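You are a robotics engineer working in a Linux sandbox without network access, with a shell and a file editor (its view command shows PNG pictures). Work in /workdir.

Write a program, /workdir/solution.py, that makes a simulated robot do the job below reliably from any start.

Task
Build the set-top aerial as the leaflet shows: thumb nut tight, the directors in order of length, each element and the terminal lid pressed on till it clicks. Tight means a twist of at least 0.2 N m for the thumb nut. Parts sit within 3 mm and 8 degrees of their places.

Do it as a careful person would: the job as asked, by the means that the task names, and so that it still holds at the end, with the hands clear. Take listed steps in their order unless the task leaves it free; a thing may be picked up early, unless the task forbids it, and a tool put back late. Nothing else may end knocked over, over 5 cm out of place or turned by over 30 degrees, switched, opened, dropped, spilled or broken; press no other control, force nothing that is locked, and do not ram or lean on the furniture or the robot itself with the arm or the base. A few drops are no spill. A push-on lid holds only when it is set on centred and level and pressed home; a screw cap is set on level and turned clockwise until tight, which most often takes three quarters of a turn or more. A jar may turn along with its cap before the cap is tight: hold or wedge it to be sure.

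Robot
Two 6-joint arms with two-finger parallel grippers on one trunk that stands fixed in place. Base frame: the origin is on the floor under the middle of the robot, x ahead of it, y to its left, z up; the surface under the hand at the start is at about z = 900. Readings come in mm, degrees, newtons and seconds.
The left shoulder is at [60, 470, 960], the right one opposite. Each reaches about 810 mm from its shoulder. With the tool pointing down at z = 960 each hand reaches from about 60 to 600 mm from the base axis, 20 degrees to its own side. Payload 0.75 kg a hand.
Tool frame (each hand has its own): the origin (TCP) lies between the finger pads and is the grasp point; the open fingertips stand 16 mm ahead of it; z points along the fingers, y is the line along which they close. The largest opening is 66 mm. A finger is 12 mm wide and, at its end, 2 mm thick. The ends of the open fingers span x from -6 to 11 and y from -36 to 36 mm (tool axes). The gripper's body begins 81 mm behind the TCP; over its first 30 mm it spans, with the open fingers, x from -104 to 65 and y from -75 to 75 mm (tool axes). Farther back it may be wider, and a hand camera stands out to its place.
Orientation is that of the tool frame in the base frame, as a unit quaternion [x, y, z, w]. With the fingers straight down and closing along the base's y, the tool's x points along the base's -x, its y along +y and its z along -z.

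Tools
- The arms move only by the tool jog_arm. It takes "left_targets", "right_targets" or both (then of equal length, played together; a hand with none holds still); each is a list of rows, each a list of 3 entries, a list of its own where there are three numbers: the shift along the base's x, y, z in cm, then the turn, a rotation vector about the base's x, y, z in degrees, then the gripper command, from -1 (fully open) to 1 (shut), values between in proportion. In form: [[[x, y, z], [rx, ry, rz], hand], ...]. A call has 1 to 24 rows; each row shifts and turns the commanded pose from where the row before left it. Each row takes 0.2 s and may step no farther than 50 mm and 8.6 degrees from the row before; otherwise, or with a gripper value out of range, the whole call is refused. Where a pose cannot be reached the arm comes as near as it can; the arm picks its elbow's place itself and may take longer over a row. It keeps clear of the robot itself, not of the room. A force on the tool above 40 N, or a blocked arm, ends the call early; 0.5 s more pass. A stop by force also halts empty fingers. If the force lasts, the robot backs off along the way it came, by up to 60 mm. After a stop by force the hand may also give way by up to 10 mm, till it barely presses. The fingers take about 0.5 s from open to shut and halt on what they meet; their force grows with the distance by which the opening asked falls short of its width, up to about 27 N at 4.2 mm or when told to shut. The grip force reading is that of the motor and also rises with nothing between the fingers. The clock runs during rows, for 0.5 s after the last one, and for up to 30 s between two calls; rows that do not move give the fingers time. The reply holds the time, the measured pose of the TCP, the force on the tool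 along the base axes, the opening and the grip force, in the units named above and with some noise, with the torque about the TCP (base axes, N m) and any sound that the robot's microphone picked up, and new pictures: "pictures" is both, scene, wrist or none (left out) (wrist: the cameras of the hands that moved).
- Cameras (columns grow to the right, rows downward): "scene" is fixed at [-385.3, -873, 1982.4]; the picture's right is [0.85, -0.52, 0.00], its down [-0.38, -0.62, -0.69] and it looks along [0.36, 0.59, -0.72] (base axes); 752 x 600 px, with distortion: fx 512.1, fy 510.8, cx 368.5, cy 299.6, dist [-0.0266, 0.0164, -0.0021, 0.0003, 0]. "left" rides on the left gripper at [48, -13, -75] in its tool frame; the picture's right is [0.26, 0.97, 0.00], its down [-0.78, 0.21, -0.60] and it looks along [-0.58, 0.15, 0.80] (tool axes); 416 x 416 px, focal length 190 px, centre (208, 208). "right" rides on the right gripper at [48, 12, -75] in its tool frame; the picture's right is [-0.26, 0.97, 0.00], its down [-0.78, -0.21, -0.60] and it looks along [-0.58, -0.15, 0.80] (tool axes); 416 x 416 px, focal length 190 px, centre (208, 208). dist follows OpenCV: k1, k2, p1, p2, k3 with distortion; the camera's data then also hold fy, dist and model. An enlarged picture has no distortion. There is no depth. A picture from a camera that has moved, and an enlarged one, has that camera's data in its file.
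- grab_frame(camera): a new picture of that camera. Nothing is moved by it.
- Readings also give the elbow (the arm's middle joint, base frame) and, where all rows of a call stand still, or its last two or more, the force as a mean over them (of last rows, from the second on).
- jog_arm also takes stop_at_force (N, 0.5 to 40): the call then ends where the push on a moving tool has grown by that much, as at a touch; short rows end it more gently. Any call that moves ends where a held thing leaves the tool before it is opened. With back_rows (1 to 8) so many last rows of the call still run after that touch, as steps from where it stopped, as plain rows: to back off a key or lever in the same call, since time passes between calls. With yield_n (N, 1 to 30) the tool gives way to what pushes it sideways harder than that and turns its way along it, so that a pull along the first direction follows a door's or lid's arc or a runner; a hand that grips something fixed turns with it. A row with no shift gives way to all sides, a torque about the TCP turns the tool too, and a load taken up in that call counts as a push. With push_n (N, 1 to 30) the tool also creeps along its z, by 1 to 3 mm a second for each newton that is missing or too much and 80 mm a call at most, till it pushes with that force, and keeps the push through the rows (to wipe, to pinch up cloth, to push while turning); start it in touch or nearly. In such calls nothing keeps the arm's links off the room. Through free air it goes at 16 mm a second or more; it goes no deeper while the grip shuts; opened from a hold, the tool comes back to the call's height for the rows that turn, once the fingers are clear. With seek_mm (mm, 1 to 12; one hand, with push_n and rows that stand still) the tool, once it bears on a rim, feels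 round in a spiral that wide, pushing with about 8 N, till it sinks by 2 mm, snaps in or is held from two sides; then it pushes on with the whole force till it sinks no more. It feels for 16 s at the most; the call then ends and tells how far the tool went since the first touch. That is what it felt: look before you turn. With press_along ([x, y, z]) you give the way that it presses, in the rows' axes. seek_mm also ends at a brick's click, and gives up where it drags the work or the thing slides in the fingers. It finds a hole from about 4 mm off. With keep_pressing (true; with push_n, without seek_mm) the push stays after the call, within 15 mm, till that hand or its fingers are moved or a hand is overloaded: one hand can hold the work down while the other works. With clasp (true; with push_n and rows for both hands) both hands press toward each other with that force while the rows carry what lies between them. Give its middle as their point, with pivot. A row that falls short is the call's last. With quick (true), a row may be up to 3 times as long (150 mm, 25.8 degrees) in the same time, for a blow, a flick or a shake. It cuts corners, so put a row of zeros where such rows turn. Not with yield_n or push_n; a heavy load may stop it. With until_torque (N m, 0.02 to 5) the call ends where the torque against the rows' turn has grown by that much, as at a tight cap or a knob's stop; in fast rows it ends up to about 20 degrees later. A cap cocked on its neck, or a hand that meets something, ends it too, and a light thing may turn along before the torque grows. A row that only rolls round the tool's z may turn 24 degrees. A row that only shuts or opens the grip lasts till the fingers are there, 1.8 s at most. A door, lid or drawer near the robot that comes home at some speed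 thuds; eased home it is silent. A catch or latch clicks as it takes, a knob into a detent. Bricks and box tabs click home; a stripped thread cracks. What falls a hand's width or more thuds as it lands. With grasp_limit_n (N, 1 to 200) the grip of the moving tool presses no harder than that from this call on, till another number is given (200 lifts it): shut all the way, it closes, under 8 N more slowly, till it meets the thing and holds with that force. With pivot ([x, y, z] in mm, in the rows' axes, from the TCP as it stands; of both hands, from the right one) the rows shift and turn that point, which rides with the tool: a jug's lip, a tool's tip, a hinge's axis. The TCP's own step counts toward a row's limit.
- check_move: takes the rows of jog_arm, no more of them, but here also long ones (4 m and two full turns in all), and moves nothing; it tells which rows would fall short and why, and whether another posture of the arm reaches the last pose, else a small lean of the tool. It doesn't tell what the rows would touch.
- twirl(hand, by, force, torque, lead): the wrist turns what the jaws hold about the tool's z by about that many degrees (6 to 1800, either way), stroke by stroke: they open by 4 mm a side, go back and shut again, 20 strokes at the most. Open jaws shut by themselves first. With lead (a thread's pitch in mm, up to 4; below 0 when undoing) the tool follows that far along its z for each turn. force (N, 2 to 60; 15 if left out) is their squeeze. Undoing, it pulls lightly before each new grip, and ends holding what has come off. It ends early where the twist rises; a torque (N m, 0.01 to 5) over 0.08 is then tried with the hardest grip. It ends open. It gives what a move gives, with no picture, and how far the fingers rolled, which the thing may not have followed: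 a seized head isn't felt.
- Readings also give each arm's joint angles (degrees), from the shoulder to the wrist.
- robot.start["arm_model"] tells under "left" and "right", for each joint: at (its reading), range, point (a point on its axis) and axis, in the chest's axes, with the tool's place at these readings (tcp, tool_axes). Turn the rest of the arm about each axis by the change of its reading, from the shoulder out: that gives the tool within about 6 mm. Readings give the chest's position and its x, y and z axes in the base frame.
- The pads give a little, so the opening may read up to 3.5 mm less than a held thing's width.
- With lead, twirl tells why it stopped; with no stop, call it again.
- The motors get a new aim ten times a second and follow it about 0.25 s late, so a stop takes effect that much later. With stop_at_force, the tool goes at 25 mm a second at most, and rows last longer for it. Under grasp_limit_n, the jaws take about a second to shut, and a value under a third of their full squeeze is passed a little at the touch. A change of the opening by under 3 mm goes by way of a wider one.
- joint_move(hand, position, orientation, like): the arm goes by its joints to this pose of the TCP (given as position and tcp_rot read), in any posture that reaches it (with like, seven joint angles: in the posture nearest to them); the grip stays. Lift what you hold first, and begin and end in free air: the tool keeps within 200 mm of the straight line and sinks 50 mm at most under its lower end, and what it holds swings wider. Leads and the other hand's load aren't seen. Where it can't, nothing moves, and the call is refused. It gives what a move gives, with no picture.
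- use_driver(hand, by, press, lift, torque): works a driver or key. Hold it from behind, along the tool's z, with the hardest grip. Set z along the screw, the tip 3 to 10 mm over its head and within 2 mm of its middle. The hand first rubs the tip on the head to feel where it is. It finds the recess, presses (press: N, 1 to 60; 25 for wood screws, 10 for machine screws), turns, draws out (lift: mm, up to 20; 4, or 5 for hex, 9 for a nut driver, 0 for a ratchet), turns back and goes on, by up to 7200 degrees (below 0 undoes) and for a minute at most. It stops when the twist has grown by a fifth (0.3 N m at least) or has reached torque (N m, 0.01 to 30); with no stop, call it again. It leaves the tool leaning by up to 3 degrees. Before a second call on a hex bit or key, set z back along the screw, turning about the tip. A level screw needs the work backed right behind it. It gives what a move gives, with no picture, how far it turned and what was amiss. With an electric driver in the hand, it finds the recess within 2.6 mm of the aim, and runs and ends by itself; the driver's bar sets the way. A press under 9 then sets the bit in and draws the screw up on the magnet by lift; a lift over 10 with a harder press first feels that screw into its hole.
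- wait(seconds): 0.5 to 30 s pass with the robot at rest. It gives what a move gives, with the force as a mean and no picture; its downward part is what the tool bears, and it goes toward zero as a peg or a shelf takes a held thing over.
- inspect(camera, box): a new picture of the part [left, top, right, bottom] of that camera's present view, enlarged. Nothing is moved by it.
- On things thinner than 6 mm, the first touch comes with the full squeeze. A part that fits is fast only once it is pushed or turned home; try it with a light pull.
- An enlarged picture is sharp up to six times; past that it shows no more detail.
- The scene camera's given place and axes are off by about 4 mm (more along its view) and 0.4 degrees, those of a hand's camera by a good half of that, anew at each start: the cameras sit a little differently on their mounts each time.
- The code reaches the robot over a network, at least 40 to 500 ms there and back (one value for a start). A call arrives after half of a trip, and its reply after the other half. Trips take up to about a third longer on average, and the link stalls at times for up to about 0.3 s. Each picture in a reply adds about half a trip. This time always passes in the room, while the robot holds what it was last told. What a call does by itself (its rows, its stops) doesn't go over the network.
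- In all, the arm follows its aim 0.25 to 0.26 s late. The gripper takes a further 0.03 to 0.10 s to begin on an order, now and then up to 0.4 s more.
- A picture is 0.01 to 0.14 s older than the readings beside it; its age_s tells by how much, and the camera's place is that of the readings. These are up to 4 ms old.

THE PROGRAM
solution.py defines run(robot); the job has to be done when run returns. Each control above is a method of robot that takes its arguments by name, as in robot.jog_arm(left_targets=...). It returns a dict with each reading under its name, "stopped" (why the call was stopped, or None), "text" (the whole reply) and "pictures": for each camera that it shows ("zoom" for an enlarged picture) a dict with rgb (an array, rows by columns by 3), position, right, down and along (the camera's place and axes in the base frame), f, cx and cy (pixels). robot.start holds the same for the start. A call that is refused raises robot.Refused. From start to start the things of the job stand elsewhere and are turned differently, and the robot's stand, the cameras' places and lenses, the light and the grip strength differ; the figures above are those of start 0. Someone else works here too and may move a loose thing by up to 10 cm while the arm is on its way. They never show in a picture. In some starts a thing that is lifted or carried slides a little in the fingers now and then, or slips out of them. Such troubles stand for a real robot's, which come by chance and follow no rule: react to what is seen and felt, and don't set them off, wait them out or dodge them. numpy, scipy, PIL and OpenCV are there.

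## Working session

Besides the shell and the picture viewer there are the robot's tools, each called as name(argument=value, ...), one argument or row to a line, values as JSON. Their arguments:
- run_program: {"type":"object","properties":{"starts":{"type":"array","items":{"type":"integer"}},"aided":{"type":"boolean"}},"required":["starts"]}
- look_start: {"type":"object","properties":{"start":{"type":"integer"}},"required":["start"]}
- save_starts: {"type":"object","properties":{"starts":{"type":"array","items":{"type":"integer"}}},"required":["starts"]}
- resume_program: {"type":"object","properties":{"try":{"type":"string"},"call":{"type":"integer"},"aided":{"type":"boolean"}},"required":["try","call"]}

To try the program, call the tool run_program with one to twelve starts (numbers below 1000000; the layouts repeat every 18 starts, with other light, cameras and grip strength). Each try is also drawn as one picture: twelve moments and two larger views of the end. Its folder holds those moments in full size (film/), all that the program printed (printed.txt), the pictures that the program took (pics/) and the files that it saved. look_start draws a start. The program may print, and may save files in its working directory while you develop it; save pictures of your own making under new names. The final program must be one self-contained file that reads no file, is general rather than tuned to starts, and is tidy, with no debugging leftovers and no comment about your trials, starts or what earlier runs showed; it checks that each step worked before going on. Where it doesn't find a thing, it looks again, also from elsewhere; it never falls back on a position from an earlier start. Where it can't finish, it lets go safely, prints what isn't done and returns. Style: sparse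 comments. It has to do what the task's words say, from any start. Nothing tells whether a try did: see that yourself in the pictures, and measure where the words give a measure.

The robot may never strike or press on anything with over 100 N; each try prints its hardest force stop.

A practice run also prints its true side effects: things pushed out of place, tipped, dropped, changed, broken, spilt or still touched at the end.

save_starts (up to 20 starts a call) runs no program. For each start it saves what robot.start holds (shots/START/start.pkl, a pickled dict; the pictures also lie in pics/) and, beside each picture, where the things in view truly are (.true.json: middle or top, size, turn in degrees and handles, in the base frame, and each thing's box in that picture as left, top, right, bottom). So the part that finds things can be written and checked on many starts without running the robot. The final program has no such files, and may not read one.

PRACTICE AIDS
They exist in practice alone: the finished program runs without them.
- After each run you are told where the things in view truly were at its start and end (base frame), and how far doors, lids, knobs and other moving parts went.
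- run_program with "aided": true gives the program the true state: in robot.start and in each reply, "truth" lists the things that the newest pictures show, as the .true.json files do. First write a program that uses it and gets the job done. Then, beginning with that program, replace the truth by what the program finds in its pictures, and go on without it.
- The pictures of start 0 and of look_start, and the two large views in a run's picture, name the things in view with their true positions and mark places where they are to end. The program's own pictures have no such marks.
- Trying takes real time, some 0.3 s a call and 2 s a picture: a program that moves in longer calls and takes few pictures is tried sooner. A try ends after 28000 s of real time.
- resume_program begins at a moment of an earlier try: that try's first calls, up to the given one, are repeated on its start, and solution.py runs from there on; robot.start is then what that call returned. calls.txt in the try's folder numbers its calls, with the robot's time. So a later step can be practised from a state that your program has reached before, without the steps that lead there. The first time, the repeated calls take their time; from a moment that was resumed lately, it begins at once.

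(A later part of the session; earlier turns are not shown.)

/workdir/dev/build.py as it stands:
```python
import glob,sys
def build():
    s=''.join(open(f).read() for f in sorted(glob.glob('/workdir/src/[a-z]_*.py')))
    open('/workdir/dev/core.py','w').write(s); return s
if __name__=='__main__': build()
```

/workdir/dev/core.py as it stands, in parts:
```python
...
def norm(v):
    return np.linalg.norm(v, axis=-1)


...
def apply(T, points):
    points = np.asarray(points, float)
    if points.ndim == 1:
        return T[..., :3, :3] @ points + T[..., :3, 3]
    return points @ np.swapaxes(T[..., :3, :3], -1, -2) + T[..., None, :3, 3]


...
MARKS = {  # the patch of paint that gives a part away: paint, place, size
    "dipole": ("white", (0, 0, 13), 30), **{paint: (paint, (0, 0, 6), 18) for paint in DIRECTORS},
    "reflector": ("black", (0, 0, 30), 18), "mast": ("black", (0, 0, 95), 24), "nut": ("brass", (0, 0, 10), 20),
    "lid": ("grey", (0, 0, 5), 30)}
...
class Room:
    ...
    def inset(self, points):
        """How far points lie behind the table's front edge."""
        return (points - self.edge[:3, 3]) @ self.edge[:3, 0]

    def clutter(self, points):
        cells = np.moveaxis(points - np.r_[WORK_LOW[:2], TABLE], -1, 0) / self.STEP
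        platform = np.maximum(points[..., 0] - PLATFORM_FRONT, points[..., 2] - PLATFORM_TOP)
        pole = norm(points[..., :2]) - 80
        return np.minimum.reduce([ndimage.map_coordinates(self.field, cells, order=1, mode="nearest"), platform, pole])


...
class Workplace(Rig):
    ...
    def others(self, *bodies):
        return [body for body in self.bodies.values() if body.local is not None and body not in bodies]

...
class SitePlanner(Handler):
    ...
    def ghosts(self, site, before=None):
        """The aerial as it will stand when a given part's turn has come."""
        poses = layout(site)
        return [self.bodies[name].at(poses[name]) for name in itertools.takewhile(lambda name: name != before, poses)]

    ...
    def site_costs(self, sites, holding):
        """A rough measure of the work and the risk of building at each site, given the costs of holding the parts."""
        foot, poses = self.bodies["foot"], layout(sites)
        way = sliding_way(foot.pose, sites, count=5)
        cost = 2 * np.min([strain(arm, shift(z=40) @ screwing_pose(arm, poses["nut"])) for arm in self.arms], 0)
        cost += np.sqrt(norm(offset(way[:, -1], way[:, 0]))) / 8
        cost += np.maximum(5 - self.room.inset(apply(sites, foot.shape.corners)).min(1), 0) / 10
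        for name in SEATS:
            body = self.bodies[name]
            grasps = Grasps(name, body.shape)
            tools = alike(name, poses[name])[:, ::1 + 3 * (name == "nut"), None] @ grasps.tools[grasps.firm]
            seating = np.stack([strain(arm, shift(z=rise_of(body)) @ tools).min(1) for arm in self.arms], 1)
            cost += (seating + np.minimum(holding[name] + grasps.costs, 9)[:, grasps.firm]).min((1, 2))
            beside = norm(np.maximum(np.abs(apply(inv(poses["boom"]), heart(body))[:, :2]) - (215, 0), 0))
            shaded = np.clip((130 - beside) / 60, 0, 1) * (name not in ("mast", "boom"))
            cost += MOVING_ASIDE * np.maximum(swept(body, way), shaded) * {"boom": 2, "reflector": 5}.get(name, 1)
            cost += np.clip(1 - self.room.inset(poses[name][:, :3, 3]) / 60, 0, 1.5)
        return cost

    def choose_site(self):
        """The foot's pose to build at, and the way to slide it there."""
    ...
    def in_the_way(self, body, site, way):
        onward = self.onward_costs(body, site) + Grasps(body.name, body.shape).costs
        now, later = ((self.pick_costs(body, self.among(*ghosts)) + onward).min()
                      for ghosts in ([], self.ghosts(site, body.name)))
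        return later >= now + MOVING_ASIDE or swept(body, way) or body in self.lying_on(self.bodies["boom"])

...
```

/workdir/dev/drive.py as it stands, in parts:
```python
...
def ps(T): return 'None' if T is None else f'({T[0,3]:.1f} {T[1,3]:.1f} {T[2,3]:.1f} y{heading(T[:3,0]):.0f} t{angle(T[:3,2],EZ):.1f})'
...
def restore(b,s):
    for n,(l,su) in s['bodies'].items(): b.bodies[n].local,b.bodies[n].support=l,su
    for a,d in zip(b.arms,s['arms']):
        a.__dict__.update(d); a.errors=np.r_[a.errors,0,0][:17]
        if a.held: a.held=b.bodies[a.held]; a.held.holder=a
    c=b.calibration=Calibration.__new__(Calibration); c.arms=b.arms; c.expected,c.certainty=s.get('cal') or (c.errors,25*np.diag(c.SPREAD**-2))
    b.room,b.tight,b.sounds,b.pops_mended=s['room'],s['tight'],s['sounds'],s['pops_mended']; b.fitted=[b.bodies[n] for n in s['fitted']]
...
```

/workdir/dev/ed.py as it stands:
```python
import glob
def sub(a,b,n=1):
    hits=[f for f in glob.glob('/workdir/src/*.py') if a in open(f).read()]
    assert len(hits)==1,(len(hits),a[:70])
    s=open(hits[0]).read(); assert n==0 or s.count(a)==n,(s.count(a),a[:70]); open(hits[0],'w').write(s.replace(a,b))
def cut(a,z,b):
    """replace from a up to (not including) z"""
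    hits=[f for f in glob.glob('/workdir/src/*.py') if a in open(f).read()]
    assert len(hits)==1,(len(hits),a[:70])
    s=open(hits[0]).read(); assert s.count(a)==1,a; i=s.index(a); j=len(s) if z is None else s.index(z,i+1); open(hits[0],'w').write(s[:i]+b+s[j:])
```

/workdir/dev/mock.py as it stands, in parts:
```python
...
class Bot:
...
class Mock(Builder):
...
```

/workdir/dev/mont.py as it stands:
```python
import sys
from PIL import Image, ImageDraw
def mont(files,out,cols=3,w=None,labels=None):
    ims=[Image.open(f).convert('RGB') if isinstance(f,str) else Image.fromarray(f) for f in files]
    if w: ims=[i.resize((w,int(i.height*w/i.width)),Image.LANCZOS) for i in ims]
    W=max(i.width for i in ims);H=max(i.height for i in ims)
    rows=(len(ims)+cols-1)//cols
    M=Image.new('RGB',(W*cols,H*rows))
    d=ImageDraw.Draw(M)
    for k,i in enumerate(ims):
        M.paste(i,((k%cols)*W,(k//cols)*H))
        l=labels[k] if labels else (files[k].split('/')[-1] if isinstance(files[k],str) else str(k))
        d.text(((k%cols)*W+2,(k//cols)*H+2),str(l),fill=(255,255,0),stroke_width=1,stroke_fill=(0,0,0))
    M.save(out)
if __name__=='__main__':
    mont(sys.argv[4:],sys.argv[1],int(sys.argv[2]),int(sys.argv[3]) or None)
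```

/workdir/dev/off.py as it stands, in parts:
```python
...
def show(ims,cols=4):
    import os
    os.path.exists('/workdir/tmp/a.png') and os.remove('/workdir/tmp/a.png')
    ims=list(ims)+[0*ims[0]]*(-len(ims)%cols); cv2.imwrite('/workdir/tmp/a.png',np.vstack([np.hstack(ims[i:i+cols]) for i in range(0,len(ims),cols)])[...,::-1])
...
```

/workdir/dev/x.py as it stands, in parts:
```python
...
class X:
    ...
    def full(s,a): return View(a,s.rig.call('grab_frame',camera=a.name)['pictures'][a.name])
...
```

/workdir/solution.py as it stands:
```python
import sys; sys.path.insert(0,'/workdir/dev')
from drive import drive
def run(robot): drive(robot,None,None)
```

```bash
cd /workdir; cat src/d_*.py | head -104; grep -n "^def \|^class \|^[A-Z_]* =" src/h_*.py; sed -n '/^def polished/,/^def identify(/p' src/h_find.py; sed -n '/^MARKS/,/^def /p' src/h_find.py; ls runs | tr '\n' ' '; ls dev
```

```text
# ---------------------------------------------------------------- shapes

CONTOUR, RIM, ROD, CREASE = 1.0, 0.9, 0.7, 0.4


def block(*sides):
    """Corners of a box; each side is a centred length or a span."""
    return np.array(list(itertools.product(*[(-s / 2, s / 2) if np.isscalar(s) else s for s in sides])), float)


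def ring(radius, count, *heights, start=0.0):
    turns = np.radians(start + np.arange(count) * 360 / count)
    return np.array([(radius * np.cos(t), radius * np.sin(t), z) for z in heights for t in turns])


def frame(width, depth, z, x=0.0):
    return np.array([(x + i * width / 2, j * depth / 2, z) for i, j in ((1, 1), (-1, 1), (-1, -1), (1, -1))])


def between(a, b, step):
    count = max(1, int(norm(b - a) / step + 0.47))
    return a + (b - a) * (np.arange(count)[:, None] + 0.5) / count


def thinned(points, step):
    return points[np.unique(np.floor(points / step), axis=0, return_index=True)[1]]


class Shape:
    """Convex solids (paint, corners, edge rounding), rods (paint, end, end, radius) and level rims of holes."""

    def __init__(self, solids, rods=(), rims=(), step=2.5):
        self.step, self.planes, self.corners, edges, skin = step, [], [], [], []
        for paint, corners, rounding in solids:
            hull = self.add_solid(paint, corners, skin)
            normals, creases = hull.equations[:, :3], {}
            for face, neighbours in enumerate(hull.neighbors):
                for other in neighbours[normals[neighbours] @ normals[face] < 0.995]:
                    creases[tuple(np.intersect1d(hull.simplices[face], hull.simplices[other]))] = normals[[face, other]]
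            for (i, j), (m, n) in sorted(creases.items()):
                inset = rounding * (m + n) / (1 + m @ n)
                edges += [(p - inset, unit(corners[j] - corners[i]), m, n, rounding, PAINTS[paint])
                          for p in between(corners[i], corners[j], step)]
        for paint, a, b, radius in rods:
            a, b = np.array(a, float), np.array(b, float)
            section = ring(radius, 8, 0) @ swing(EZ, b - a).T
            self.add_solid(paint, np.r_[a + section, b + section], skin)
            edges += [(p, unit(b - a), 0 * a, 0 * a, radius, PAINTS[paint]) for p in between(a, b, 1.5 * step)]
        for rim in rims:
            edges += [(p, unit(b - a), EZ, EZ, 0, PAINTS[solids[0][0]])
                      for a, b in zip(rim, np.roll(rim, 1, 0)) for p in between(a, b, 2)]
        self.planes, self.corners = np.array(self.planes), np.concatenate(self.corners)
        edges = [np.array(column, float) for column in zip(*edges)]
        self.edges = self.uncovered(edges, edges[4])
        self.skin, self.normals, self.paints = self.uncovered([np.concatenate(column) for column in zip(*skin)])
        self.low, self.high = self.corners.min(0), self.corners.max(0)
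        self.cloud = thinned(np.r_[self.corners, self.edges[0], self.skin], step + 1)
        self.balls = np.pad(thinned(np.r_[self.corners, self.edges[0]], 9), ((0, 0), (0, 1)), constant_values=0.5)

    def add_solid(self, paint, corners, skin):
        hull, chance = ConvexHull(corners), np.random.default_rng(0)
        self.planes.append(np.resize(np.unique(hull.equations.round(5) + 0, axis=0), (26, 4)))
        self.corners.append(corners)
        triangles = corners[hull.simplices]
        areas = np.cumsum(norm(np.cross(triangles[:, 1] - triangles[:, 0], triangles[:, 2] - triangles[:, 0]))) / 2
        faces = np.searchsorted(areas, np.arange(0, areas[-1], 1.5 * self.step ** 2))
        points = np.einsum("nk,nki->ni", chance.dirichlet((1, 1, 1), len(faces)), triangles[faces])
        skin.append((points + 0.1 * hull.equations[faces, :3], hull.equations[faces, :3], [PAINTS[paint]] * len(faces)))
        return hull

    def uncovered(self, columns, depth=0):
        free = self.distance(columns[0]) > -0.05 - depth
        return [column[free] for column in columns]

    def heights(self, points):
        flat = self.planes.reshape(-1, 4)
        return (points @ flat[:, :3].T + flat[:, 3]).reshape(points.shape[:-1] + self.planes.shape[:2])

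    def distance(self, points):
        return self.heights(points).max(-1).min(-1)

    def hides(self, points, eye, grow=-0.5):
        """Which lines of sight from the eye to the points cross the shape."""
        start, end = self.heights(points) - grow, self.heights(eye) - grow
        cut = start / (start - end + 1e-9)
        enter = np.where(start > 0, np.where(end > 0, 2, cut), 0).max(-1)
        return (enter < np.where((end > 0) & (start <= 0), cut, 1).min(-1)).any(-1)

    def outline(self, eye):
        """Edge points as seen from the eye(s), their directions, and their kinds, which are also their weights."""
        points, along, m, n, radius, _ = self.edges
        sight = unit(eye[..., None, :] - points)
        a, b, bend = np.sum(m * sight, -1), np.sum(n * sight, -1), np.sum(m * n, -1)
        across = unit(np.cross(along, sight))
        outward = np.where(np.sum(across * (m + n), -1) < 0, -1, 1)[..., None]
        kind = np.select([norm(m) + 0 * a == 0, a * b <= 0, np.minimum(a, b) < 0.2, bend > 0.999, bend < 0.75],
                         [ROD, CONTOUR, 0, RIM, CREASE])
        bulge = np.select([kind[..., None] == ROD, kind[..., None] == CONTOUR], [sight, across * outward], unit(m + n))
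        return points + radius[:, None] * bulge, along * outward, kind
6:BOARDS = ("director board", "fittings board")
7:FLAT = ("foot", *BOARDS, "boom")
8:FLOORS = (0, 8)  # heights of the table and of the boards' plates
9:MARKS = {  # the patch of paint that gives a part away: paint, place, size
13:RESTING_UPS = {  # the directions of a part that can point up when it lies about
19:def standing(up):
23:def round_outline(corners, step):
27:class TopView:
101:class Votes:
150:def guesses(body, mark, views):
182:def lowest(body):
186:def variants(body):
208:def rated(guess):
216:def holes_shown(boom, views):
227:def best(bodies):
231:def fitted(body, where, views, others, reaches=(3, 1.5)):
242:def polished(body, views, others):
252:def identify(body, marks, views, others):
271:def identify_flat(body, top, views, others):
def polished(body, views, others):
    """The best fit in the neighbourhood of a rough pose."""
    tries = [fitted(body, where, views, others) for where in [body.local, *variants(body)]]
    for spread in (2.5, 1.5):
        for guess in sorted(tries, key=lambda guess: -guess.score)[:3]:
            tries += [fitted(body, nudged(guess.local, spread * step * (1, 1, 0.4, 1, 1, 2)), views, others)
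                      for step in CHANCE.normal(size=(3, 6))]
    return best(tries)


def identify(body, marks, views, others):
MARKS = {  # the patch of paint that gives a part away: paint, place, size
    "dipole": ("white", (0, 0, 13), 30), **{paint: (paint, (0, 0, 6), 18) for paint in DIRECTORS},
    "reflector": ("black", (0, 0, 30), 18), "mast": ("black", (0, 0, 95), 24), "nut": ("brass", (0, 0, 10), 20),
    "lid": ("grey", (0, 0, 5), 30)}
RESTING_UPS = {  # the directions of a part that can point up when it lies about
    "mast": [EZ, EX + 0.11 * EZ, EY + 0.06 * EZ], "nut": [EZ, -EZ, EX + 0.5 * EZ, EX + 2 * EZ],
    "lid": [EZ, -EZ, EX, EY], "reflector": [EZ, EX, EX + EZ],
    **dict.fromkeys(["dipole", *DIRECTORS], [EZ, -EZ, EX, EX + EZ])}


def standing(up):
002_start0 003_start0 004_start0 004_start10 004_start16 005_start15 005_start16 005_start7 006_start12 007_start12 007_start9 008_start0 008_start1 008_start10 008_start13 008_start16 008_start2 008_start3 008_start4 008_start5 008_start6 008_start7 008_start8 009_start0 010_start0 011_start1 011_start2 011_start21 012_start0 013_start0 014_start0 015_start0 016_start0 017_start0 018_start0 019_start0 020_start0 021_start0 021_start1 022_start0 023_start0 023_start2 023_start3 024_start0 024_start1 024_start2 024_start3 024_start4 024_start5 024_start6 024_start7 024_start8 __pycache__
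anch.py
ba0.py
base0.py
build.py
cad.py
cal0.py
cl.py
cmds.py
col.py
core.py
dims.py
drive.py
ed.py
gt.py
lay.py
lg
memlog
mock.py
mont.py
obs.py
obs2.py
off.py
rec.py
t.py
t1.py
t2.py
t_cal.py
t_find.py
t_fine.py
t_mem.py
t_obs.py
t_site.py
use
x.py
```

```bash
cd /workdir; dev/use - set_foot; cat solution.py; df -h /workdir | tail -1
```

```text
import sys; sys.path.insert(0,'/workdir/dev')
from drive import drive
def run(robot): drive(robot,None,'set_foot')
/dev/vda        252G  3.7G   78G   5% /
```

run_program(
  starts=[9,10,11,12,13,14,15,16,17],
  aided=true,
)

```text
start 9: the program ran to its end; ended at 107 s after 52 calls; force stops 0; side effects: none; picture: runs/025_start9/film.png
truly, at the start (base frame, mm): aerial foot middle [507.0, -7.0, 923.0], turned -89.0 degrees; mast middle [393.0, -212.0, 963.0], turned 23.0 degrees; boom middle [326.0, 33.0, 907.0], turned -88.0 degrees; thumb nut middle [306.0, -269.0, 909.0], turned -23.0 degrees; reflector middle [455.0, -450.0, 954.0], turned -90.0 degrees; dipole middle [455.0, -390.0, 930.0], turned -90.0 degrees; director middle [492.0, 322.0, 926.0], turned -88.0 degrees; director middle [424.0, 468.0, 911.0], turned -171.0 degrees; director middle [495.0, 250.0, 926.0], turned -88.0 degrees; director middle [491.0, 358.0, 926.0], turned -88.0 degrees; director middle [496.0, 214.0, 926.0], turned -88.0 degrees; director middle [333.0, 322.0, 911.0], turned 0.0 degrees; director middle [436.0, 165.0, 911.0], turned -92.0 degrees; terminal lid middle [460.0, -178.0, 908.0], turned -109.0 degrees; director board middle [492.0, 322.0, 912.0], turned -88.0 degrees; fittings board middle [455.0, -370.0, 915.0], turned -90.0 degrees
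truly, at the end (base frame, mm): aerial foot middle [507.0, -7.0, 923.0], turned -89.0 degrees; mast middle [393.0, -212.0, 963.0], turned 23.0 degrees; boom middle [326.0, 33.0, 907.0], turned -88.0 degrees; thumb nut middle [306.0, -269.0, 909.0], turned -23.0 degrees; reflector middle [455.0, -450.0, 954.0], turned -90.0 degrees; dipole middle [455.0, -390.0, 930.0], turned -90.0 degrees; director middle [492.0, 322.0, 926.0], turned -88.0 degrees; director middle [424.0, 468.0, 911.0], turned -171.0 degrees; director middle [495.0, 250.0, 926.0], turned -88.0 degrees; director middle [491.0, 358.0, 926.0], turned -88.0 degrees; director middle [496.0, 214.0, 926.0], turned -88.0 degrees; director middle [333.0, 322.0, 911.0], turned 0.0 degrees; director middle [436.0, 165.0, 911.0], turned -92.0 degrees; terminal lid middle [460.0, -178.0, 908.0], turned -109.0 degrees; fittings board middle [455.0, -370.0, 915.0], turned -90.0 degrees; lid middle [490.0, -605.0, 1110.0], turned -90.0 degrees
0 prints: 
calls 52 real 230 cpu 47 mem 432

start 10: the program ran to its end; ended at 99 s after 51 calls; force stops 0; side effects: none; picture: runs/025_start10/film.png
truly, at the start (base frame, mm): aerial foot middle [478.0, -240.0, 923.0], turned -73.0 degrees; mast middle [288.0, -651.0, 963.0], turned 176.0 degrees; boom middle [275.0, -155.0, 907.0], turned -90.0 degrees; thumb nut middle [361.0, -435.0, 915.0], turned -146.0 degrees; reflector middle [405.0, -600.0, 954.0], turned -90.0 degrees; dipole middle [405.0, -540.0, 930.0], turned -90.0 degrees; director middle [420.0, 170.0, 926.0], turned -90.0 degrees; director middle [420.0, 278.0, 926.0], turned -90.0 degrees; director middle [499.0, 117.0, 919.0], turned 100.0 degrees; director middle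 [377.0, 361.0, 911.0], turned 95.0 degrees; director middle [296.0, -6.0, 911.0], turned -114.0 degrees; director middle [420.0, 242.0, 926.0], turned -90.0 degrees; director middle [434.0, 1.0, 911.0], turned 37.0 degrees; terminal lid middle [329.0, -293.0, 908.0], turned -76.0 degrees; director board middle [420.0, 170.0, 912.0], turned -90.0 degrees; fittings board middle [405.0, -520.0, 915.0], turned -90.0 degrees
truly, at the end (base frame, mm): aerial foot middle [478.0, -240.0, 923.0], turned -73.0 degrees; mast middle [288.0, -651.0, 963.0], turned 176.0 degrees; boom middle [275.0, -155.0, 907.0], turned -90.0 degrees; thumb nut middle [361.0, -435.0, 915.0], turned -146.0 degrees; reflector middle [405.0, -600.0, 954.0], turned -90.0 degrees; dipole middle [405.0, -540.0, 930.0], turned -90.0 degrees; director middle [420.0, 170.0, 926.0], turned -90.0 degrees; director middle [420.0, 278.0, 926.0], turned -90.0 degrees; director middle [499.0, 117.0, 919.0], turned 100.0 degrees; director middle [377.0, 361.0, 911.0], turned 95.0 degrees; director middle [296.0, -6.0, 911.0], turned -114.0 degrees; director middle [420.0, 242.0, 926.0], turned -90.0 degrees; director middle [434.0, 1.0, 911.0], turned 37.0 degrees; terminal lid middle [329.0, -293.0, 908.0], turned -76.0 degrees; director board middle [420.0, 170.0, 912.0], turned -90.0 degrees; flat screwdriver middle [677.0, 237.0, 912.0], turned 32.0 degrees
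0 prints: 
calls 51 real 241 cpu 49 mem 431

start 11: the program ran to its end; ended at 90 s after 47 calls; force stops 0; side effects: none; picture: runs/025_start11/film.png
truly, at the start (base frame, mm): aerial foot middle [526.0, 0.0, 923.0], turned 90.0 degrees; mast middle [524.0, -528.0, 963.0], turned 125.0 degrees; boom middle [325.0, -5.0, 907.0], turned -90.0 degrees; thumb nut middle [339.0, -308.0, 909.0], turned -76.0 degrees; reflector middle [495.0, -440.0, 954.0], turned -87.0 degrees; dipole middle [492.0, -380.0, 930.0], turned -87.0 degrees; director middle [334.0, 263.0, 911.0], turned 175.0 degrees; director middle [468.0, 417.0, 926.0], turned -87.0 degrees; director middle [354.0, 62.0, 911.0], turned 141.0 degrees; director middle [471.0, 346.0, 926.0], turned -87.0 degrees; director middle [524.0, 209.0, 920.0], turned -87.0 degrees; director middle [469.0, 381.0, 926.0], turned -87.0 degrees; director middle [474.0, 274.0, 926.0], turned -87.0 degrees; terminal lid middle [442.0, -266.0, 916.0], turned 61.0 degrees; director board middle [473.0, 310.0, 912.0], turned -87.0 degrees; fittings board middle [491.0, -360.0, 915.0], turned -87.0 degrees
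truly, at the end (base frame, mm): aerial foot middle [526.0, 0.0, 923.0], turned 90.0 degrees; mast middle [524.0, -528.0, 963.0], turned 125.0 degrees; boom middle [325.0, -5.0, 907.0], turned -90.0 degrees; thumb nut middle [339.0, -308.0, 909.0], turned -76.0 degrees; reflector middle [495.0, -440.0, 954.0], turned -87.0 degrees; dipole middle [492.0, -380.0, 930.0], turned -87.0 degrees; director middle [334.0, 263.0, 911.0], turned 175.0 degrees; director middle [468.0, 417.0, 926.0], turned -87.0 degrees; director middle [354.0, 62.0, 911.0], turned 141.0 degrees; director middle [471.0, 346.0, 926.0], turned -87.0 degrees; director middle [524.0, 209.0, 920.0], turned -87.0 degrees; director middle [469.0, 381.0, 926.0], turned -87.0 degrees; director middle [474.0, 274.0, 926.0], turned -87.0 degrees; terminal lid middle [442.0, -266.0, 916.0], turned 61.0 degrees; director board middle [473.0, 310.0, 912.0], turned -87.0 degrees; cross-head screwdriver middle [776.0, 280.0, 913.0], turned 16.0 degrees
0 prints: 
calls 47 real 215 cpu 38 mem 430

start 12: the program ran to its end; ended at 101 s after 52 calls; force stops 0; side effects: none; picture: runs/025_start12/film.png
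truly, at the start (base frame, mm): aerial foot middle [518.0, -104.0, 923.0], turned 118.0 degrees; mast middle [497.0, -310.0, 971.0], turned -93.0 degrees; boom middle [328.0, 32.0, 907.0], turned -92.0 degrees; thumb nut middle [450.0, -310.0, 915.0], turned -90.0 degrees; reflector middle [455.0, -450.0, 954.0], turned -90.0 degrees; dipole middle [455.0, -390.0, 930.0], turned -90.0 degrees; director middle [477.0, 332.0, 926.0], turned -93.0 degrees; director middle [416.0, 486.0, 911.0], turned -109.0 degrees; director middle [473.0, 260.0, 926.0], turned -93.0 degrees; director middle [405.0, 162.0, 912.0], turned -155.0 degrees; director middle [281.0, 179.0, 911.0], turned -170.0 degrees; director middle [481.0, 404.0, 926.0], turned -93.0 degrees; director middle [533.0, 158.0, 911.0], turned 90.0 degrees; terminal lid middle [357.0, -283.0, 916.0], turned 152.0 degrees; director board middle [477.0, 332.0, 912.0], turned -93.0 degrees; fittings board middle [455.0, -370.0, 915.0], turned -90.0 degrees
truly, at the end (base frame, mm): aerial foot middle [518.0, -104.0, 923.0], turned 118.0 degrees; mast middle [497.0, -310.0, 971.0], turned -93.0 degrees; boom middle [328.0, 32.0, 907.0], turned -92.0 degrees; thumb nut middle [450.0, -310.0, 915.0], turned -90.0 degrees; reflector middle [455.0, -450.0, 954.0], turned -90.0 degrees; dipole middle [455.0, -390.0, 930.0], turned -90.0 degrees; director middle [477.0, 332.0, 926.0], turned -93.0 degrees; director middle [416.0, 486.0, 911.0], turned -109.0 degrees; director middle [473.0, 260.0, 926.0], turned -93.0 degrees; director middle [405.0, 162.0, 912.0], turned -155.0 degrees; director middle [281.0, 179.0, 911.0], turned -170.0 degrees; director middle [481.0, 404.0, 926.0], turned -93.0 degrees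; director middle [533.0, 158.0, 911.0], turned 90.0 degrees; terminal lid middle [357.0, -283.0, 916.0], turned 152.0 degrees; director board middle [477.0, 332.0, 912.0], turned -93.0 degrees; lid middle [490.0, -605.0, 1110.0], turned -90.0 degrees
0 prints: 
calls 52 real 243 cpu 48 mem 437

start 13: the program ran to its end; ended at 52 s after 43 calls; force stops 0; side effects: none; picture: runs/025_start13/film.png
truly, at the start (base frame, mm): aerial foot middle [468.0, -69.0, 923.0], turned 84.0 degrees; mast middle [362.0, -271.0, 971.0], turned 68.0 degrees; boom middle [242.0, 54.0, 907.0], turned -92.0 degrees; thumb nut middle [263.0, -291.0, 915.0], turned -126.0 degrees; reflector middle [412.0, -422.0, 954.0], turned -82.0 degrees; dipole middle [403.0, -362.0, 930.0], turned -82.0 degrees; director middle [389.0, 520.0, 912.0], turned -173.0 degrees; director middle [315.0, 458.0, 916.0], turned -1.0 degrees; director middle [266.0, 258.0, 912.0], turned -2.0 degrees; director middle [421.0, 130.0, 911.0], turned 66.0 degrees; director middle [299.0, 42.0, 911.0], turned 17.0 degrees; director middle [408.0, 393.0, 926.0], turned -92.0 degrees; director middle [404.0, 285.0, 926.0], turned -92.0 degrees; terminal lid middle [309.0, -162.0, 908.0], turned -162.0 degrees; director board middle [405.0, 321.0, 912.0], turned -92.0 degrees; fittings board middle [401.0, -342.0, 915.0], turned -82.0 degrees
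truly, at the end (base frame, mm): aerial foot middle [468.0, -69.0, 923.0], turned 84.0 degrees; mast middle [362.0, -271.0, 971.0], turned 68.0 degrees; boom middle [242.0, 54.0, 907.0], turned -92.0 degrees; thumb nut middle [263.0, -291.0, 915.0], turned -126.0 degrees; reflector middle [412.0, -422.0, 954.0], turned -82.0 degrees; dipole middle [403.0, -362.0, 930.0], turned -82.0 degrees; director middle [389.0, 520.0, 912.0], turned -173.0 degrees; director middle [315.0, 458.0, 916.0], turned -1.0 degrees; director middle [266.0, 258.0, 912.0], turned -2.0 degrees; director middle [421.0, 130.0, 911.0], turned 66.0 degrees; director middle [299.0, 42.0, 911.0], turned 17.0 degrees; director middle [408.0, 393.0, 926.0], turned -92.0 degrees; director middle [404.0, 285.0, 926.0], turned -92.0 degrees; terminal lid middle [309.0, -162.0, 908.0], turned -162.0 degrees; lid middle [440.0, -605.0, 1110.0], turned -90.0 degrees; fittings board middle [401.0, -342.0, 915.0], turned -82.0 degrees
0 prints: 
calls 43 real 141 cpu 31 mem 405

start 14: the program ran to its end; ended at 139 s after 68 calls; force stops 0; side effects: none; picture: runs/025_start14/film.png
truly, at the start (base frame, mm): aerial foot middle [496.0, -175.0, 923.0], turned -17.0 degrees; mast middle [387.0, -321.0, 963.0], turned -17.0 degrees; boom middle [328.0, -99.0, 907.0], turned -90.0 degrees; thumb nut middle [484.0, -304.0, 907.0], turned -93.0 degrees; reflector middle [455.0, -550.0, 954.0], turned -90.0 degrees; dipole middle [428.0, -506.0, 924.0], turned 89.0 degrees; director middle [310.0, 178.0, 912.0], turned -173.0 degrees; director middle [464.0, 325.0, 926.0], turned -89.0 degrees; director middle [496.0, 203.0, 919.0], turned 89.0 degrees; director middle [465.0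, 253.0, 926.0], turned -89.0 degrees; director middle [504.0, 35.0, 911.0], turned 166.0 degrees; director middle [416.0, 385.0, 911.0], turned -92.0 degrees; director middle [439.0, 8.0, 911.0], turned -9.0 degrees; terminal lid middle [452.0, -617.0, 908.0], turned 7.0 degrees; director board middle [465.0, 217.0, 912.0], turned -89.0 degrees
truly, at the end (base frame, mm): aerial foot middle [496.0, -175.0, 923.0], turned -17.0 degrees; mast middle [387.0, -321.0, 963.0], turned -17.0 degrees; boom middle [328.0, -99.0, 907.0], turned -90.0 degrees; thumb nut middle [484.0, -304.0, 907.0], turned -93.0 degrees; reflector middle [455.0, -550.0, 954.0], turned -90.0 degrees; dipole middle [428.0, -506.0, 924.0], turned 89.0 degrees; director middle [310.0, 178.0, 912.0], turned -173.0 degrees; director middle [464.0, 325.0, 926.0], turned -89.0 degrees; director middle [496.0, 203.0, 919.0], turned 89.0 degrees; director middle [465.0, 253.0, 926.0], turned -89.0 degrees; director middle [504.0, 35.0, 911.0], turned 166.0 degrees; director middle [416.0, 385.0, 911.0], turned -92.0 degrees; director middle [439.0, 8.0, 911.0], turned -9.0 degrees; terminal lid middle [452.0, -617.0, 908.0], turned 7.0 degrees; director board middle [465.0, 217.0, 912.0], turned -89.0 degrees; lid middle [490.0, -705.0, 1110.0], turned -90.0 degrees
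0 prints: 
calls 68 real 269 cpu 51 mem 439

start 15: the program ran to its end; ended at 121 s after 55 calls; force stops 0; side effects: none; picture: runs/025_start15/film.png
truly, at the start (base frame, mm): aerial foot middle [445.0, 15.0, 923.0], turned -118.0 degrees; mast middle [252.0, -366.0, 963.0], turned 22.0 degrees; boom middle [275.0, -5.0, 907.0], turned -90.0 degrees; thumb nut middle [232.0, -178.0, 907.0], turned -179.0 degrees; reflector middle [405.0, -450.0, 954.0], turned -90.0 degrees; dipole middle [456.0, -217.0, 915.0], turned -75.0 degrees; director middle [420.0, 320.0, 926.0], turned -90.0 degrees; director middle [420.0, 428.0, 926.0], turned -90.0 degrees; director middle [420.0, 248.0, 926.0], turned -90.0 degrees; director middle [420.0, 356.0, 926.0], turned -90.0 degrees; director middle [257.0, 175.0, 912.0], turned -1.0 degrees; director middle [420.0, 392.0, 926.0], turned -90.0 degrees; director middle [420.0, 284.0, 926.0], turned -90.0 degrees; terminal lid middle [464.0, -373.0, 916.0], turned 25.0 degrees; lid middle [440.0, -605.0, 1110.0], turned -90.0 degrees; director board middle [420.0, 320.0, 912.0], turned -90.0 degrees
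truly, at the end (base frame, mm): aerial foot middle [445.0, 15.0, 923.0], turned -118.0 degrees; mast middle [252.0, -366.0, 963.0], turned 22.0 degrees; boom middle [275.0, -5.0, 907.0], turned -90.0 degrees; thumb nut middle [232.0, -178.0, 907.0], turned -179.0 degrees; reflector middle [405.0, -450.0, 954.0], turned -90.0 degrees; dipole middle [456.0, -217.0, 915.0], turned -75.0 degrees; director middle [420.0, 320.0, 926.0], turned -90.0 degrees; director middle [420.0, 428.0, 926.0], turned -90.0 degrees; director middle [420.0, 248.0, 926.0], turned -90.0 degrees; director middle [420.0, 356.0, 926.0], turned -90.0 degrees; director middle [257.0, 175.0, 912.0], turned -1.0 degrees; director middle [420.0, 392.0, 926.0], turned -90.0 degrees; director middle [420.0, 284.0, 926.0], turned -90.0 degrees; terminal lid middle [464.0, -373.0, 916.0], turned 25.0 degrees; fittings board middle [405.0, -370.0, 915.0], turned -90.0 degrees; water bottle middle [440.0, -605.0, 1006.0], turned -90.0 degrees
0 prints: 
calls 55 real 257 cpu 46 mem 441

start 16: the program ran to its end; ended at 114 s after 56 calls; force stops 0; side effects: none; picture: runs/025_start16/film.png
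truly, at the start (base frame, mm): aerial foot middle [483.0, -37.0, 923.0], turned -70.0 degrees; mast middle [426.0, -573.0, 963.0], turned 41.0 degrees; boom middle [272.0, -50.0, 907.0], turned -91.0 degrees; thumb nut middle [354.0, -536.0, 907.0], turned 6.0 degrees; reflector middle [405.0, -500.0, 954.0], turned -90.0 degrees; dipole middle [303.0, -175.0, 916.0], turned 1.0 degrees; director middle [420.0, 270.0, 926.0], turned -90.0 degrees; director middle [420.0, 378.0, 926.0], turned -90.0 degrees; director middle [307.0, 83.0, 911.0], turned 2.0 degrees; director middle [378.0, 460.0, 911.0], turned 94.0 degrees; director middle [420.0, 162.0, 926.0], turned -90.0 degrees; director middle [420.0, 342.0, 926.0], turned -90.0 degrees; director middle [420.0, 234.0, 926.0], turned -90.0 degrees; terminal lid middle [386.0, -232.0, 908.0], turned -172.0 degrees; director board middle [420.0, 270.0, 912.0], turned -90.0 degrees; flat screwdriver middle [677.0, 337.0, 912.0], turned 32.0 degrees
truly, at the end (base frame, mm): aerial foot middle [483.0, -37.0, 923.0], turned -70.0 degrees; mast middle [426.0, -573.0, 963.0], turned 41.0 degrees; boom middle [272.0, -50.0, 907.0], turned -91.0 degrees; thumb nut middle [354.0, -536.0, 907.0], turned 6.0 degrees; reflector middle [405.0, -500.0, 954.0], turned -90.0 degrees; dipole middle [303.0, -175.0, 916.0], turned 1.0 degrees; director middle [420.0, 270.0, 926.0], turned -90.0 degrees; director middle [420.0, 378.0, 926.0], turned -90.0 degrees; director middle [307.0, 83.0, 911.0], turned 2.0 degrees; director middle [378.0, 460.0, 911.0], turned 94.0 degrees; director middle [420.0, 162.0, 926.0], turned -90.0 degrees; director middle [420.0, 342.0, 926.0], turned -90.0 degrees; director middle [420.0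, 234.0, 926.0], turned -90.0 degrees; terminal lid middle [386.0, -232.0, 908.0], turned -172.0 degrees; lid middle [440.0, -655.0, 1110.0], turned -90.0 degrees; director board middle [420.0, 270.0, 912.0], turned -90.0 degrees
0 prints: 
calls 56 real 247 cpu 48 mem 433

start 17: the program ran to its end; ended at 111 s after 52 calls; force stops 0; side effects: none; picture: runs/025_start17/film.png
truly, at the start (base frame, mm): aerial foot middle [454.0, -45.0, 923.0], turned 14.0 degrees; mast middle [462.0, -554.0, 963.0], turned 146.0 degrees; boom middle [261.0, -58.0, 907.0], turned -87.0 degrees; thumb nut middle [413.0, -216.0, 907.0], turned 162.0 degrees; reflector middle [412.0, -493.0, 954.0], turned -88.0 degrees; dipole middle [363.0, -430.0, 923.0], turned -90.0 degrees; director middle [444.0, 258.0, 926.0], turned -88.0 degrees; director middle [381.0, 410.0, 911.0], turned -107.0 degrees; director middle [447.0, 186.0, 926.0], turned -88.0 degrees; director middle [442.0, 294.0, 926.0], turned -88.0 degrees; director middle [448.0, 150.0, 926.0], turned -88.0 degrees; director middle [441.0, 330.0, 926.0], turned -88.0 degrees; director middle [275.0, 254.0, 911.0], turned -21.0 degrees; terminal lid middle [322.0, -257.0, 908.0], turned 89.0 degrees; lid middle [440.0, -655.0, 1110.0], turned -90.0 degrees; director board middle [444.0, 258.0, 912.0], turned -88.0 degrees
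truly, at the end (base frame, mm): aerial foot middle [454.0, -45.0, 923.0], turned 14.0 degrees; mast middle [462.0, -554.0, 963.0], turned 146.0 degrees; boom middle [261.0, -58.0, 907.0], turned -87.0 degrees; thumb nut middle [413.0, -216.0, 907.0], turned 162.0 degrees; reflector middle [412.0, -493.0, 954.0], turned -88.0 degrees; dipole middle [363.0, -430.0, 923.0], turned -90.0 degrees; director middle [444.0, 258.0, 926.0], turned -88.0 degrees; director middle [381.0, 410.0, 911.0], turned -107.0 degrees; director middle [447.0, 186.0, 926.0], turned -88.0 degrees; director middle [442.0, 294.0, 926.0], turned -88.0 degrees; director middle [448.0, 150.0, 926.0], turned -88.0 degrees; director middle [441.0, 330.0, 926.0], turned -88.0 degrees; director middle [275.0, 254.0, 911.0], turned -21.0 degrees; terminal lid middle [322.0, -257.0, 908.0], turned 89.0 degrees; lid middle [440.0, -655.0, 1110.0], turned -90.0 degrees; enamel mug middle [320.0, -655.0, 940.0], turned -180.0 degrees
0 prints: 
calls 52 real 212 cpu 42 mem 428
```

```bash
cd /workdir; for s in 9 10 11 12 13 14 15 16 17; do python - <<E
import re,numpy as np
L=[l for l in open('runs/025_start$s/log.txt') if l.startswith('  =')]
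D=np.array([[float(x) for x in re.search(r'd\[(.*?)\]',l).group(1).split()] for l in L]); m=np.median(D,0)
print($s,m,'max',np.linalg.norm(D-m,axis=1).max().round(1),[ (l.split()[1],re.search(r'\) ([0-9.]+)',l).group(1),(d-m).round(1).tolist()) for l,d in zip(L,D) if np.linalg.norm(d-m)>2.2])
E
done; cat dev/t_site.py; cat dev/lay.py | head -30
```

```text
9 [-5.15 -0.5   0.3 ] max 1.6 []
10 [-4.85 -0.3   0.15] max 1.3 []
11 [ 3.   -3.75  0.1 ] max 4.3 [('mast', '0.56', [-4.0, -0.5, 1.4]), ('nut', '0.78', [-2.1, 1.2, -0.4]), ('reflector', '0.68', [-3.7, -0.0, 0.0]), ('dipole', '0.64', [-2.6, 0.0, -0.4]), ('lid', '0.58', [-2.4, -0.0, -0.5]), ('fittings', '0.59', [-2.6, -0.1, -0.1]), ('purple', '0.65', [2.3, 1.0, 0.4])]
12 [ 2.6 -6.3 -0.1] max 7.4 [('foot', '0.55', [-2.3, -1.4, 1.0]), ('mast', '0.59', [-5.2, -1.2, 1.1]), ('nut', '0.70', [-5.1, -0.2, 0.2]), ('reflector', '0.64', [-7.4, -0.6, -0.1]), ('dipole', '0.62', [-5.8, -0.5, -0.3]), ('lid', '0.57', [-5.0, 0.5, -0.8]), ('director', '0.65', [2.2, 0.0, 0.3]), ('fittings', '0.61', [-6.0, -0.7, 0.0]), ('orange', '0.61', [3.9, 1.6, 0.0]), ('blue', '0.56', [0.5, 2.6, -0.5]), ('purple', '0.60', [2.3, 0.0, 0.8])]
13 [-6.2  0.   0.1] max 1.6 []
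14 [2.7 4.7 1. ] max 5.8 [('mast', '0.50', [2.2, -0.6, 0.0]), ('nut', '0.82', [2.2, 0.0, 0.1]), ('reflector', '0.54', [2.4, 0.0, 0.0]), ('dipole', '0.53', [4.9, -0.3, 0.2]), ('lid', '0.62', [5.8, 0.0, -0.2]), ('director', '0.66', [-2.2, 0.0, -0.7]), ('fittings', '0.52', [3.6, -0.6, -0.7]), ('red', '0.62', [-1.8, -1.3, 0.1]), ('orange', '0.61', [-3.2, 0.3, -0.8]), ('yellow', '0.57', [-2.5, 1.2, 0.4]), ('green', '0.57', [-2.7, 0.2, -1.0]), ('purple', '0.66', [-4.0, 0.0, -1.1])]
15 [9.45 5.7  0.5 ] max 6.0 [('mast', '0.51', [5.6, -2.1, 0.0]), ('boom', '0.57', [0.9, -2.2, 1.0]), ('nut', '0.81', [3.2, -2.3, -1.2]), ('reflector', '0.55', [5.0, 0.0, 1.1]), ('dipole', '0.54', [4.6, 0.2, 0.9]), ('lid', '0.68', [5.6, 0.1, 0.1]), ('director', '0.63', [-3.5, 0.0, -0.4]), ('fittings', '0.55', [5.9, -0.6, -0.3]), ('red', '0.64', [-3.7, 0.1, -0.1]), ('orange', '0.55', [-5.0, 0.1, -0.2]), ('yellow', '0.53', [-3.4, -0.3, 0.0]), ('green', '0.55', [-4.2, -0.1, -0.3]), ('blue', '0.70', [-0.8, -2.5, -1.3]), ('purple', '0.63', [-4.6, 0.1, 0.1]), ('white', '0.56', [-3.0, 0.0, 0.3])]
16 [ 1.7  -5.45  0.2 ] max 7.6 [('mast', '0.66', [-7.5, -0.6, 0.6]), ('nut', '0.58', [-7.1, 1.4, -1.0]), ('reflector', '0.64', [-7.4, 0.0, 0.0]), ('dipole', '0.59', [-3.2, 1.4, -0.1]), ('lid', '0.68', [-3.3, 0.4, -0.5]), ('director', '0.64', [2.8, -0.0, 0.0]), ('fittings', '0.58', [-5.9, -0.3, -0.3]), ('red', '0.59', [2.6, -0.1, 0.3]), ('orange', '0.60', [4.2, 0.0, 0.5]), ('green', '0.62', [5.3, 0.5, -0.5]), ('purple', '0.59', [3.8, -0.2, 0.4]), ('white', '0.56', [2.4, -0.2, -0.4])]
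17 [ 3.1  -5.95  0.35] max 7.4 [('mast', '0.48', [-6.0, -1.0, 0.6]), ('nut', '0.61', [-2.9, -0.3, -0.6]), ('reflector', '0.61', [-7.3, -1.0, 0.1]), ('dipole', '0.54', [-5.1, -0.3, -0.2]), ('lid', '0.60', [-3.2, 0.7, -1.5]), ('fittings', '0.53', [-5.3, -1.1, -0.6]), ('orange', '0.65', [4.5, 0.2, -1.0]), ('green', '0.53', [2.4, -0.0, 0.1]), ('purple', '0.62', [2.7, -0.0, 0.2]), ('white', '0.59', [2.7, 2.0, -1.4])]
from mock import *
def load(st):
    ck=pickle.load(open(sorted(glob.glob(f'/workdir/runs/*_start{st}/ck_*_set_foot.pkl'))[-1],'rb')); b=Mock(Bot(ck)); restore(b,ck); return b
if __name__=='__main__':
    b=load(sys.argv[1]); f=Mock.site_costs
    def g(s,sites):
        c=f(s,sites); print(len(sites),np.isfinite(c).sum())
        y=np.round(heading(sites[:,:3,0]))
        for a in np.unique(y):
            i=np.nonzero(y==a)[0]; j=i[c[i].argmin()]; print(a,len(i),np.isfinite(c[i]).sum(),sites[j,:2,3],round(c[j],1),end=' | ')
        return c
    Mock.site_costs=g; o=Mock.onward_costs
    def h(s,body,site):
        r=o(s,body,site)
        if not np.isfinite(r).any(): print(ps(site),body.name)
        return r
    Mock.onward_costs=h
    print(ps(b.choose_site()[0]))
from off import *
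import json
COL=dict(red=(220,0,0),orange=(255,140,0),yellow=(220,200,0),green=(0,170,0),blue=(0,0,255),purple=(150,0,200),white=(120,200,200),foot=(60,60,60),mast=(0,0,0),boom=(130,130,130),nut=(200,150,0),reflector=(0,0,0),dipole=(255,0,255),lid=(0,120,120))
def px(p): return (np.c_[850-p[:,1],820-p[:,0]]*.33).astype(np.int32)
ims=[]
for s in range(18):
    im=np.full((235,560,3),255,np.uint8); T={}
    for f in glob.glob(f'shots/{s}/pics/*.true.json'):
        for t in json.load(open(f))['things']: T[tname(t)]=t
    for sg in(-1,1): cv2.circle(im,tuple(px(np.array([[60,470*sg]]))[0]),int(520*.33),(200,200,255))
    d=np.array(T['boom']['centre'][:2])-(275,-155)
    cv2.line(im,*px(np.array([[220+d[0],850],[220+d[0],-850]])),(150,100,50))
    for c,r in(((440,-755),32),((320,-755),42),((328,-905),90)): cv2.circle(im,tuple(px((c+d)[None])[0]),int(r*.33),(0,200,200))
    cv2.polylines(im,[px(frame(193,420,0)[:,:2]+(711,-390)+d)],1,(0,200,200))
    for n,t in T.items():
        P=apply(shift(*t['centre'])@spin(2,t['yaw']),frame(*(t['size'][:2] if n not in DIRECTORS else (5,max(t['size']))),0))
        cv2.polylines(im,[px(P)],1,COL.get(n,(200,170,120)),1+(t['tilt']>30))
    ims.append(im)
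mont(ims,'tmp/a.png',3)
```

```bash
cd /workdir/dev && python - <<'E'
from ed import *
sub('{"boom": 2, "reflector": 5}','{"boom": 12, "reflector": 5}')
E
cat > t_site.py <<'E'
from mock import *
COL=dict(red=(220,0,0),orange=(255,140,0),yellow=(220,200,0),green=(0,170,0),blue=(0,0,255),purple=(150,0,200),white=(120,200,200),foot=(60,60,60),mast=(0,0,0),boom=(130,130,130),nut=(200,150,0),reflector=(0,0,0),dipole=(255,0,255),lid=(0,120,120))
K=.36
def px(p): return (np.c_[780-p[:,1],720-p[:,0]]*K).astype(np.int32)
def load(st):
    ck=pickle.load(open(sorted(glob.glob(f'/workdir/runs/*_start{st}/ck_*_set_foot.pkl'))[-1],'rb')); b=Mock(Bot(ck)); restore(b,ck); return b
def plan(b,ghosts=(),text=''):
    im=np.full((200,560,3),255,np.uint8); Y,X=np.meshgrid(780-np.arange(560)/K,720-np.arange(200)/K); G=np.stack([X,Y,0*X+905],-1)
    im[b.room.inset(G)<0]=225; im[b.room.clutter(G)<0]=(170,220,220)
    for sg in(-1,1): cv2.circle(im,tuple(px(np.array([[60,470*sg]]))[0]),int(500*K),(200,200,255))
    for x,c in [(x,COL.get(x.name,(200,170,120))) for x in b.others()]+[(g,(255,130,130)) for g in ghosts]:
        u=px(apply(x.pose,x.shape.edges[0])); u=u[(u>=0).all(1)&(u<(560,200)).all(1)]; im[u[:,1],u[:,0]]=c
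    cv2.putText(im,text,(2,195),0,.42,(0,0,0)); im[-1]=im[:,-1]=0; return im
if __name__=='__main__':
  for st in sys.argv[1:]:
    b=load(st); t=time.process_time()
    try: site,way=b.choose_site(); w=[n for n in (*MARKS,'boom') if b.in_the_way(b.bodies[n],site,way)]; g=b.ghosts(site)
    except Trouble as e: site,w,g=None,[str(e)],[]
    print(st,ps(site),w,round(time.process_time()-t)); cv2.imwrite(f'/workdir/tmp/site{st}.png',plan(b,g,f'{st} '+' '.join(w))[...,::-1])
E
python t_site.py 0 1 2 3 4 5 6 7 8 & (sleep 1; python t_site.py 9 10 11 12 13 14 15 16 17); wait; python -c "
from off import *
show([cv2.imread(f'../tmp/site{s}.png')[...,::-1] for s in range(18)],3)"
```

```text
0 (425.0 -120.0 900.0 y60 t0.0) ['blue'] 22
1 (395.0 -120.0 900.0 y45 t0.0) ['blue', 'mast', 'nut'] 18
2 (365.0 80.0 900.0 y90 t0.0) ['red', 'white', 'mast'] 18
3 (425.0 -140.0 900.0 y75 t0.0) ['orange', 'white', 'lid'] 19
4 (395.0 -140.0 900.0 y60 t0.0) ['green', 'white'] 18
5 (365.0 100.0 900.0 y90 t0.0) ['orange', 'white', 'boom'] 15
6 (395.0 100.0 900.0 y60 t0.0) ['dipole', 'yellow', 'lid'] 17
7 (380.0 -120.0 900.0 y75 t0.0) ['dipole', 'yellow', 'blue', 'white', 'nut'] 18
8 (485.0 -240.0 900.0 y75 t0.0) ['dipole', 'blue'] 19
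9 (410.0 -120.0 900.0 y90 t0.0) ['purple', 'white', 'mast', 'lid'] 16
10 (425.0 -140.0 900.0 y180 t0.0) ['blue'] 19
11 (410.0 -120.0 900.0 y90 t0.0) ['red', 'yellow', 'lid', 'boom'] 17
12 (410.0 -120.0 900.0 y90 t0.0) ['white'] 21
13 (350.0 -80.0 900.0 y60 t0.0) ['yellow', 'blue', 'lid', 'boom'] 19
14 (440.0 -140.0 900.0 y75 t0.0) ['red', 'blue', 'white', 'nut'] 19
15 (380.0 -120.0 900.0 y90 t0.0) ['dipole', 'blue'] 18
16 (395.0 -100.0 900.0 y60 t0.0) ['dipole', 'lid'] 17
17 (350.0 -80.0 900.0 y90 t0.0) [] 18
```

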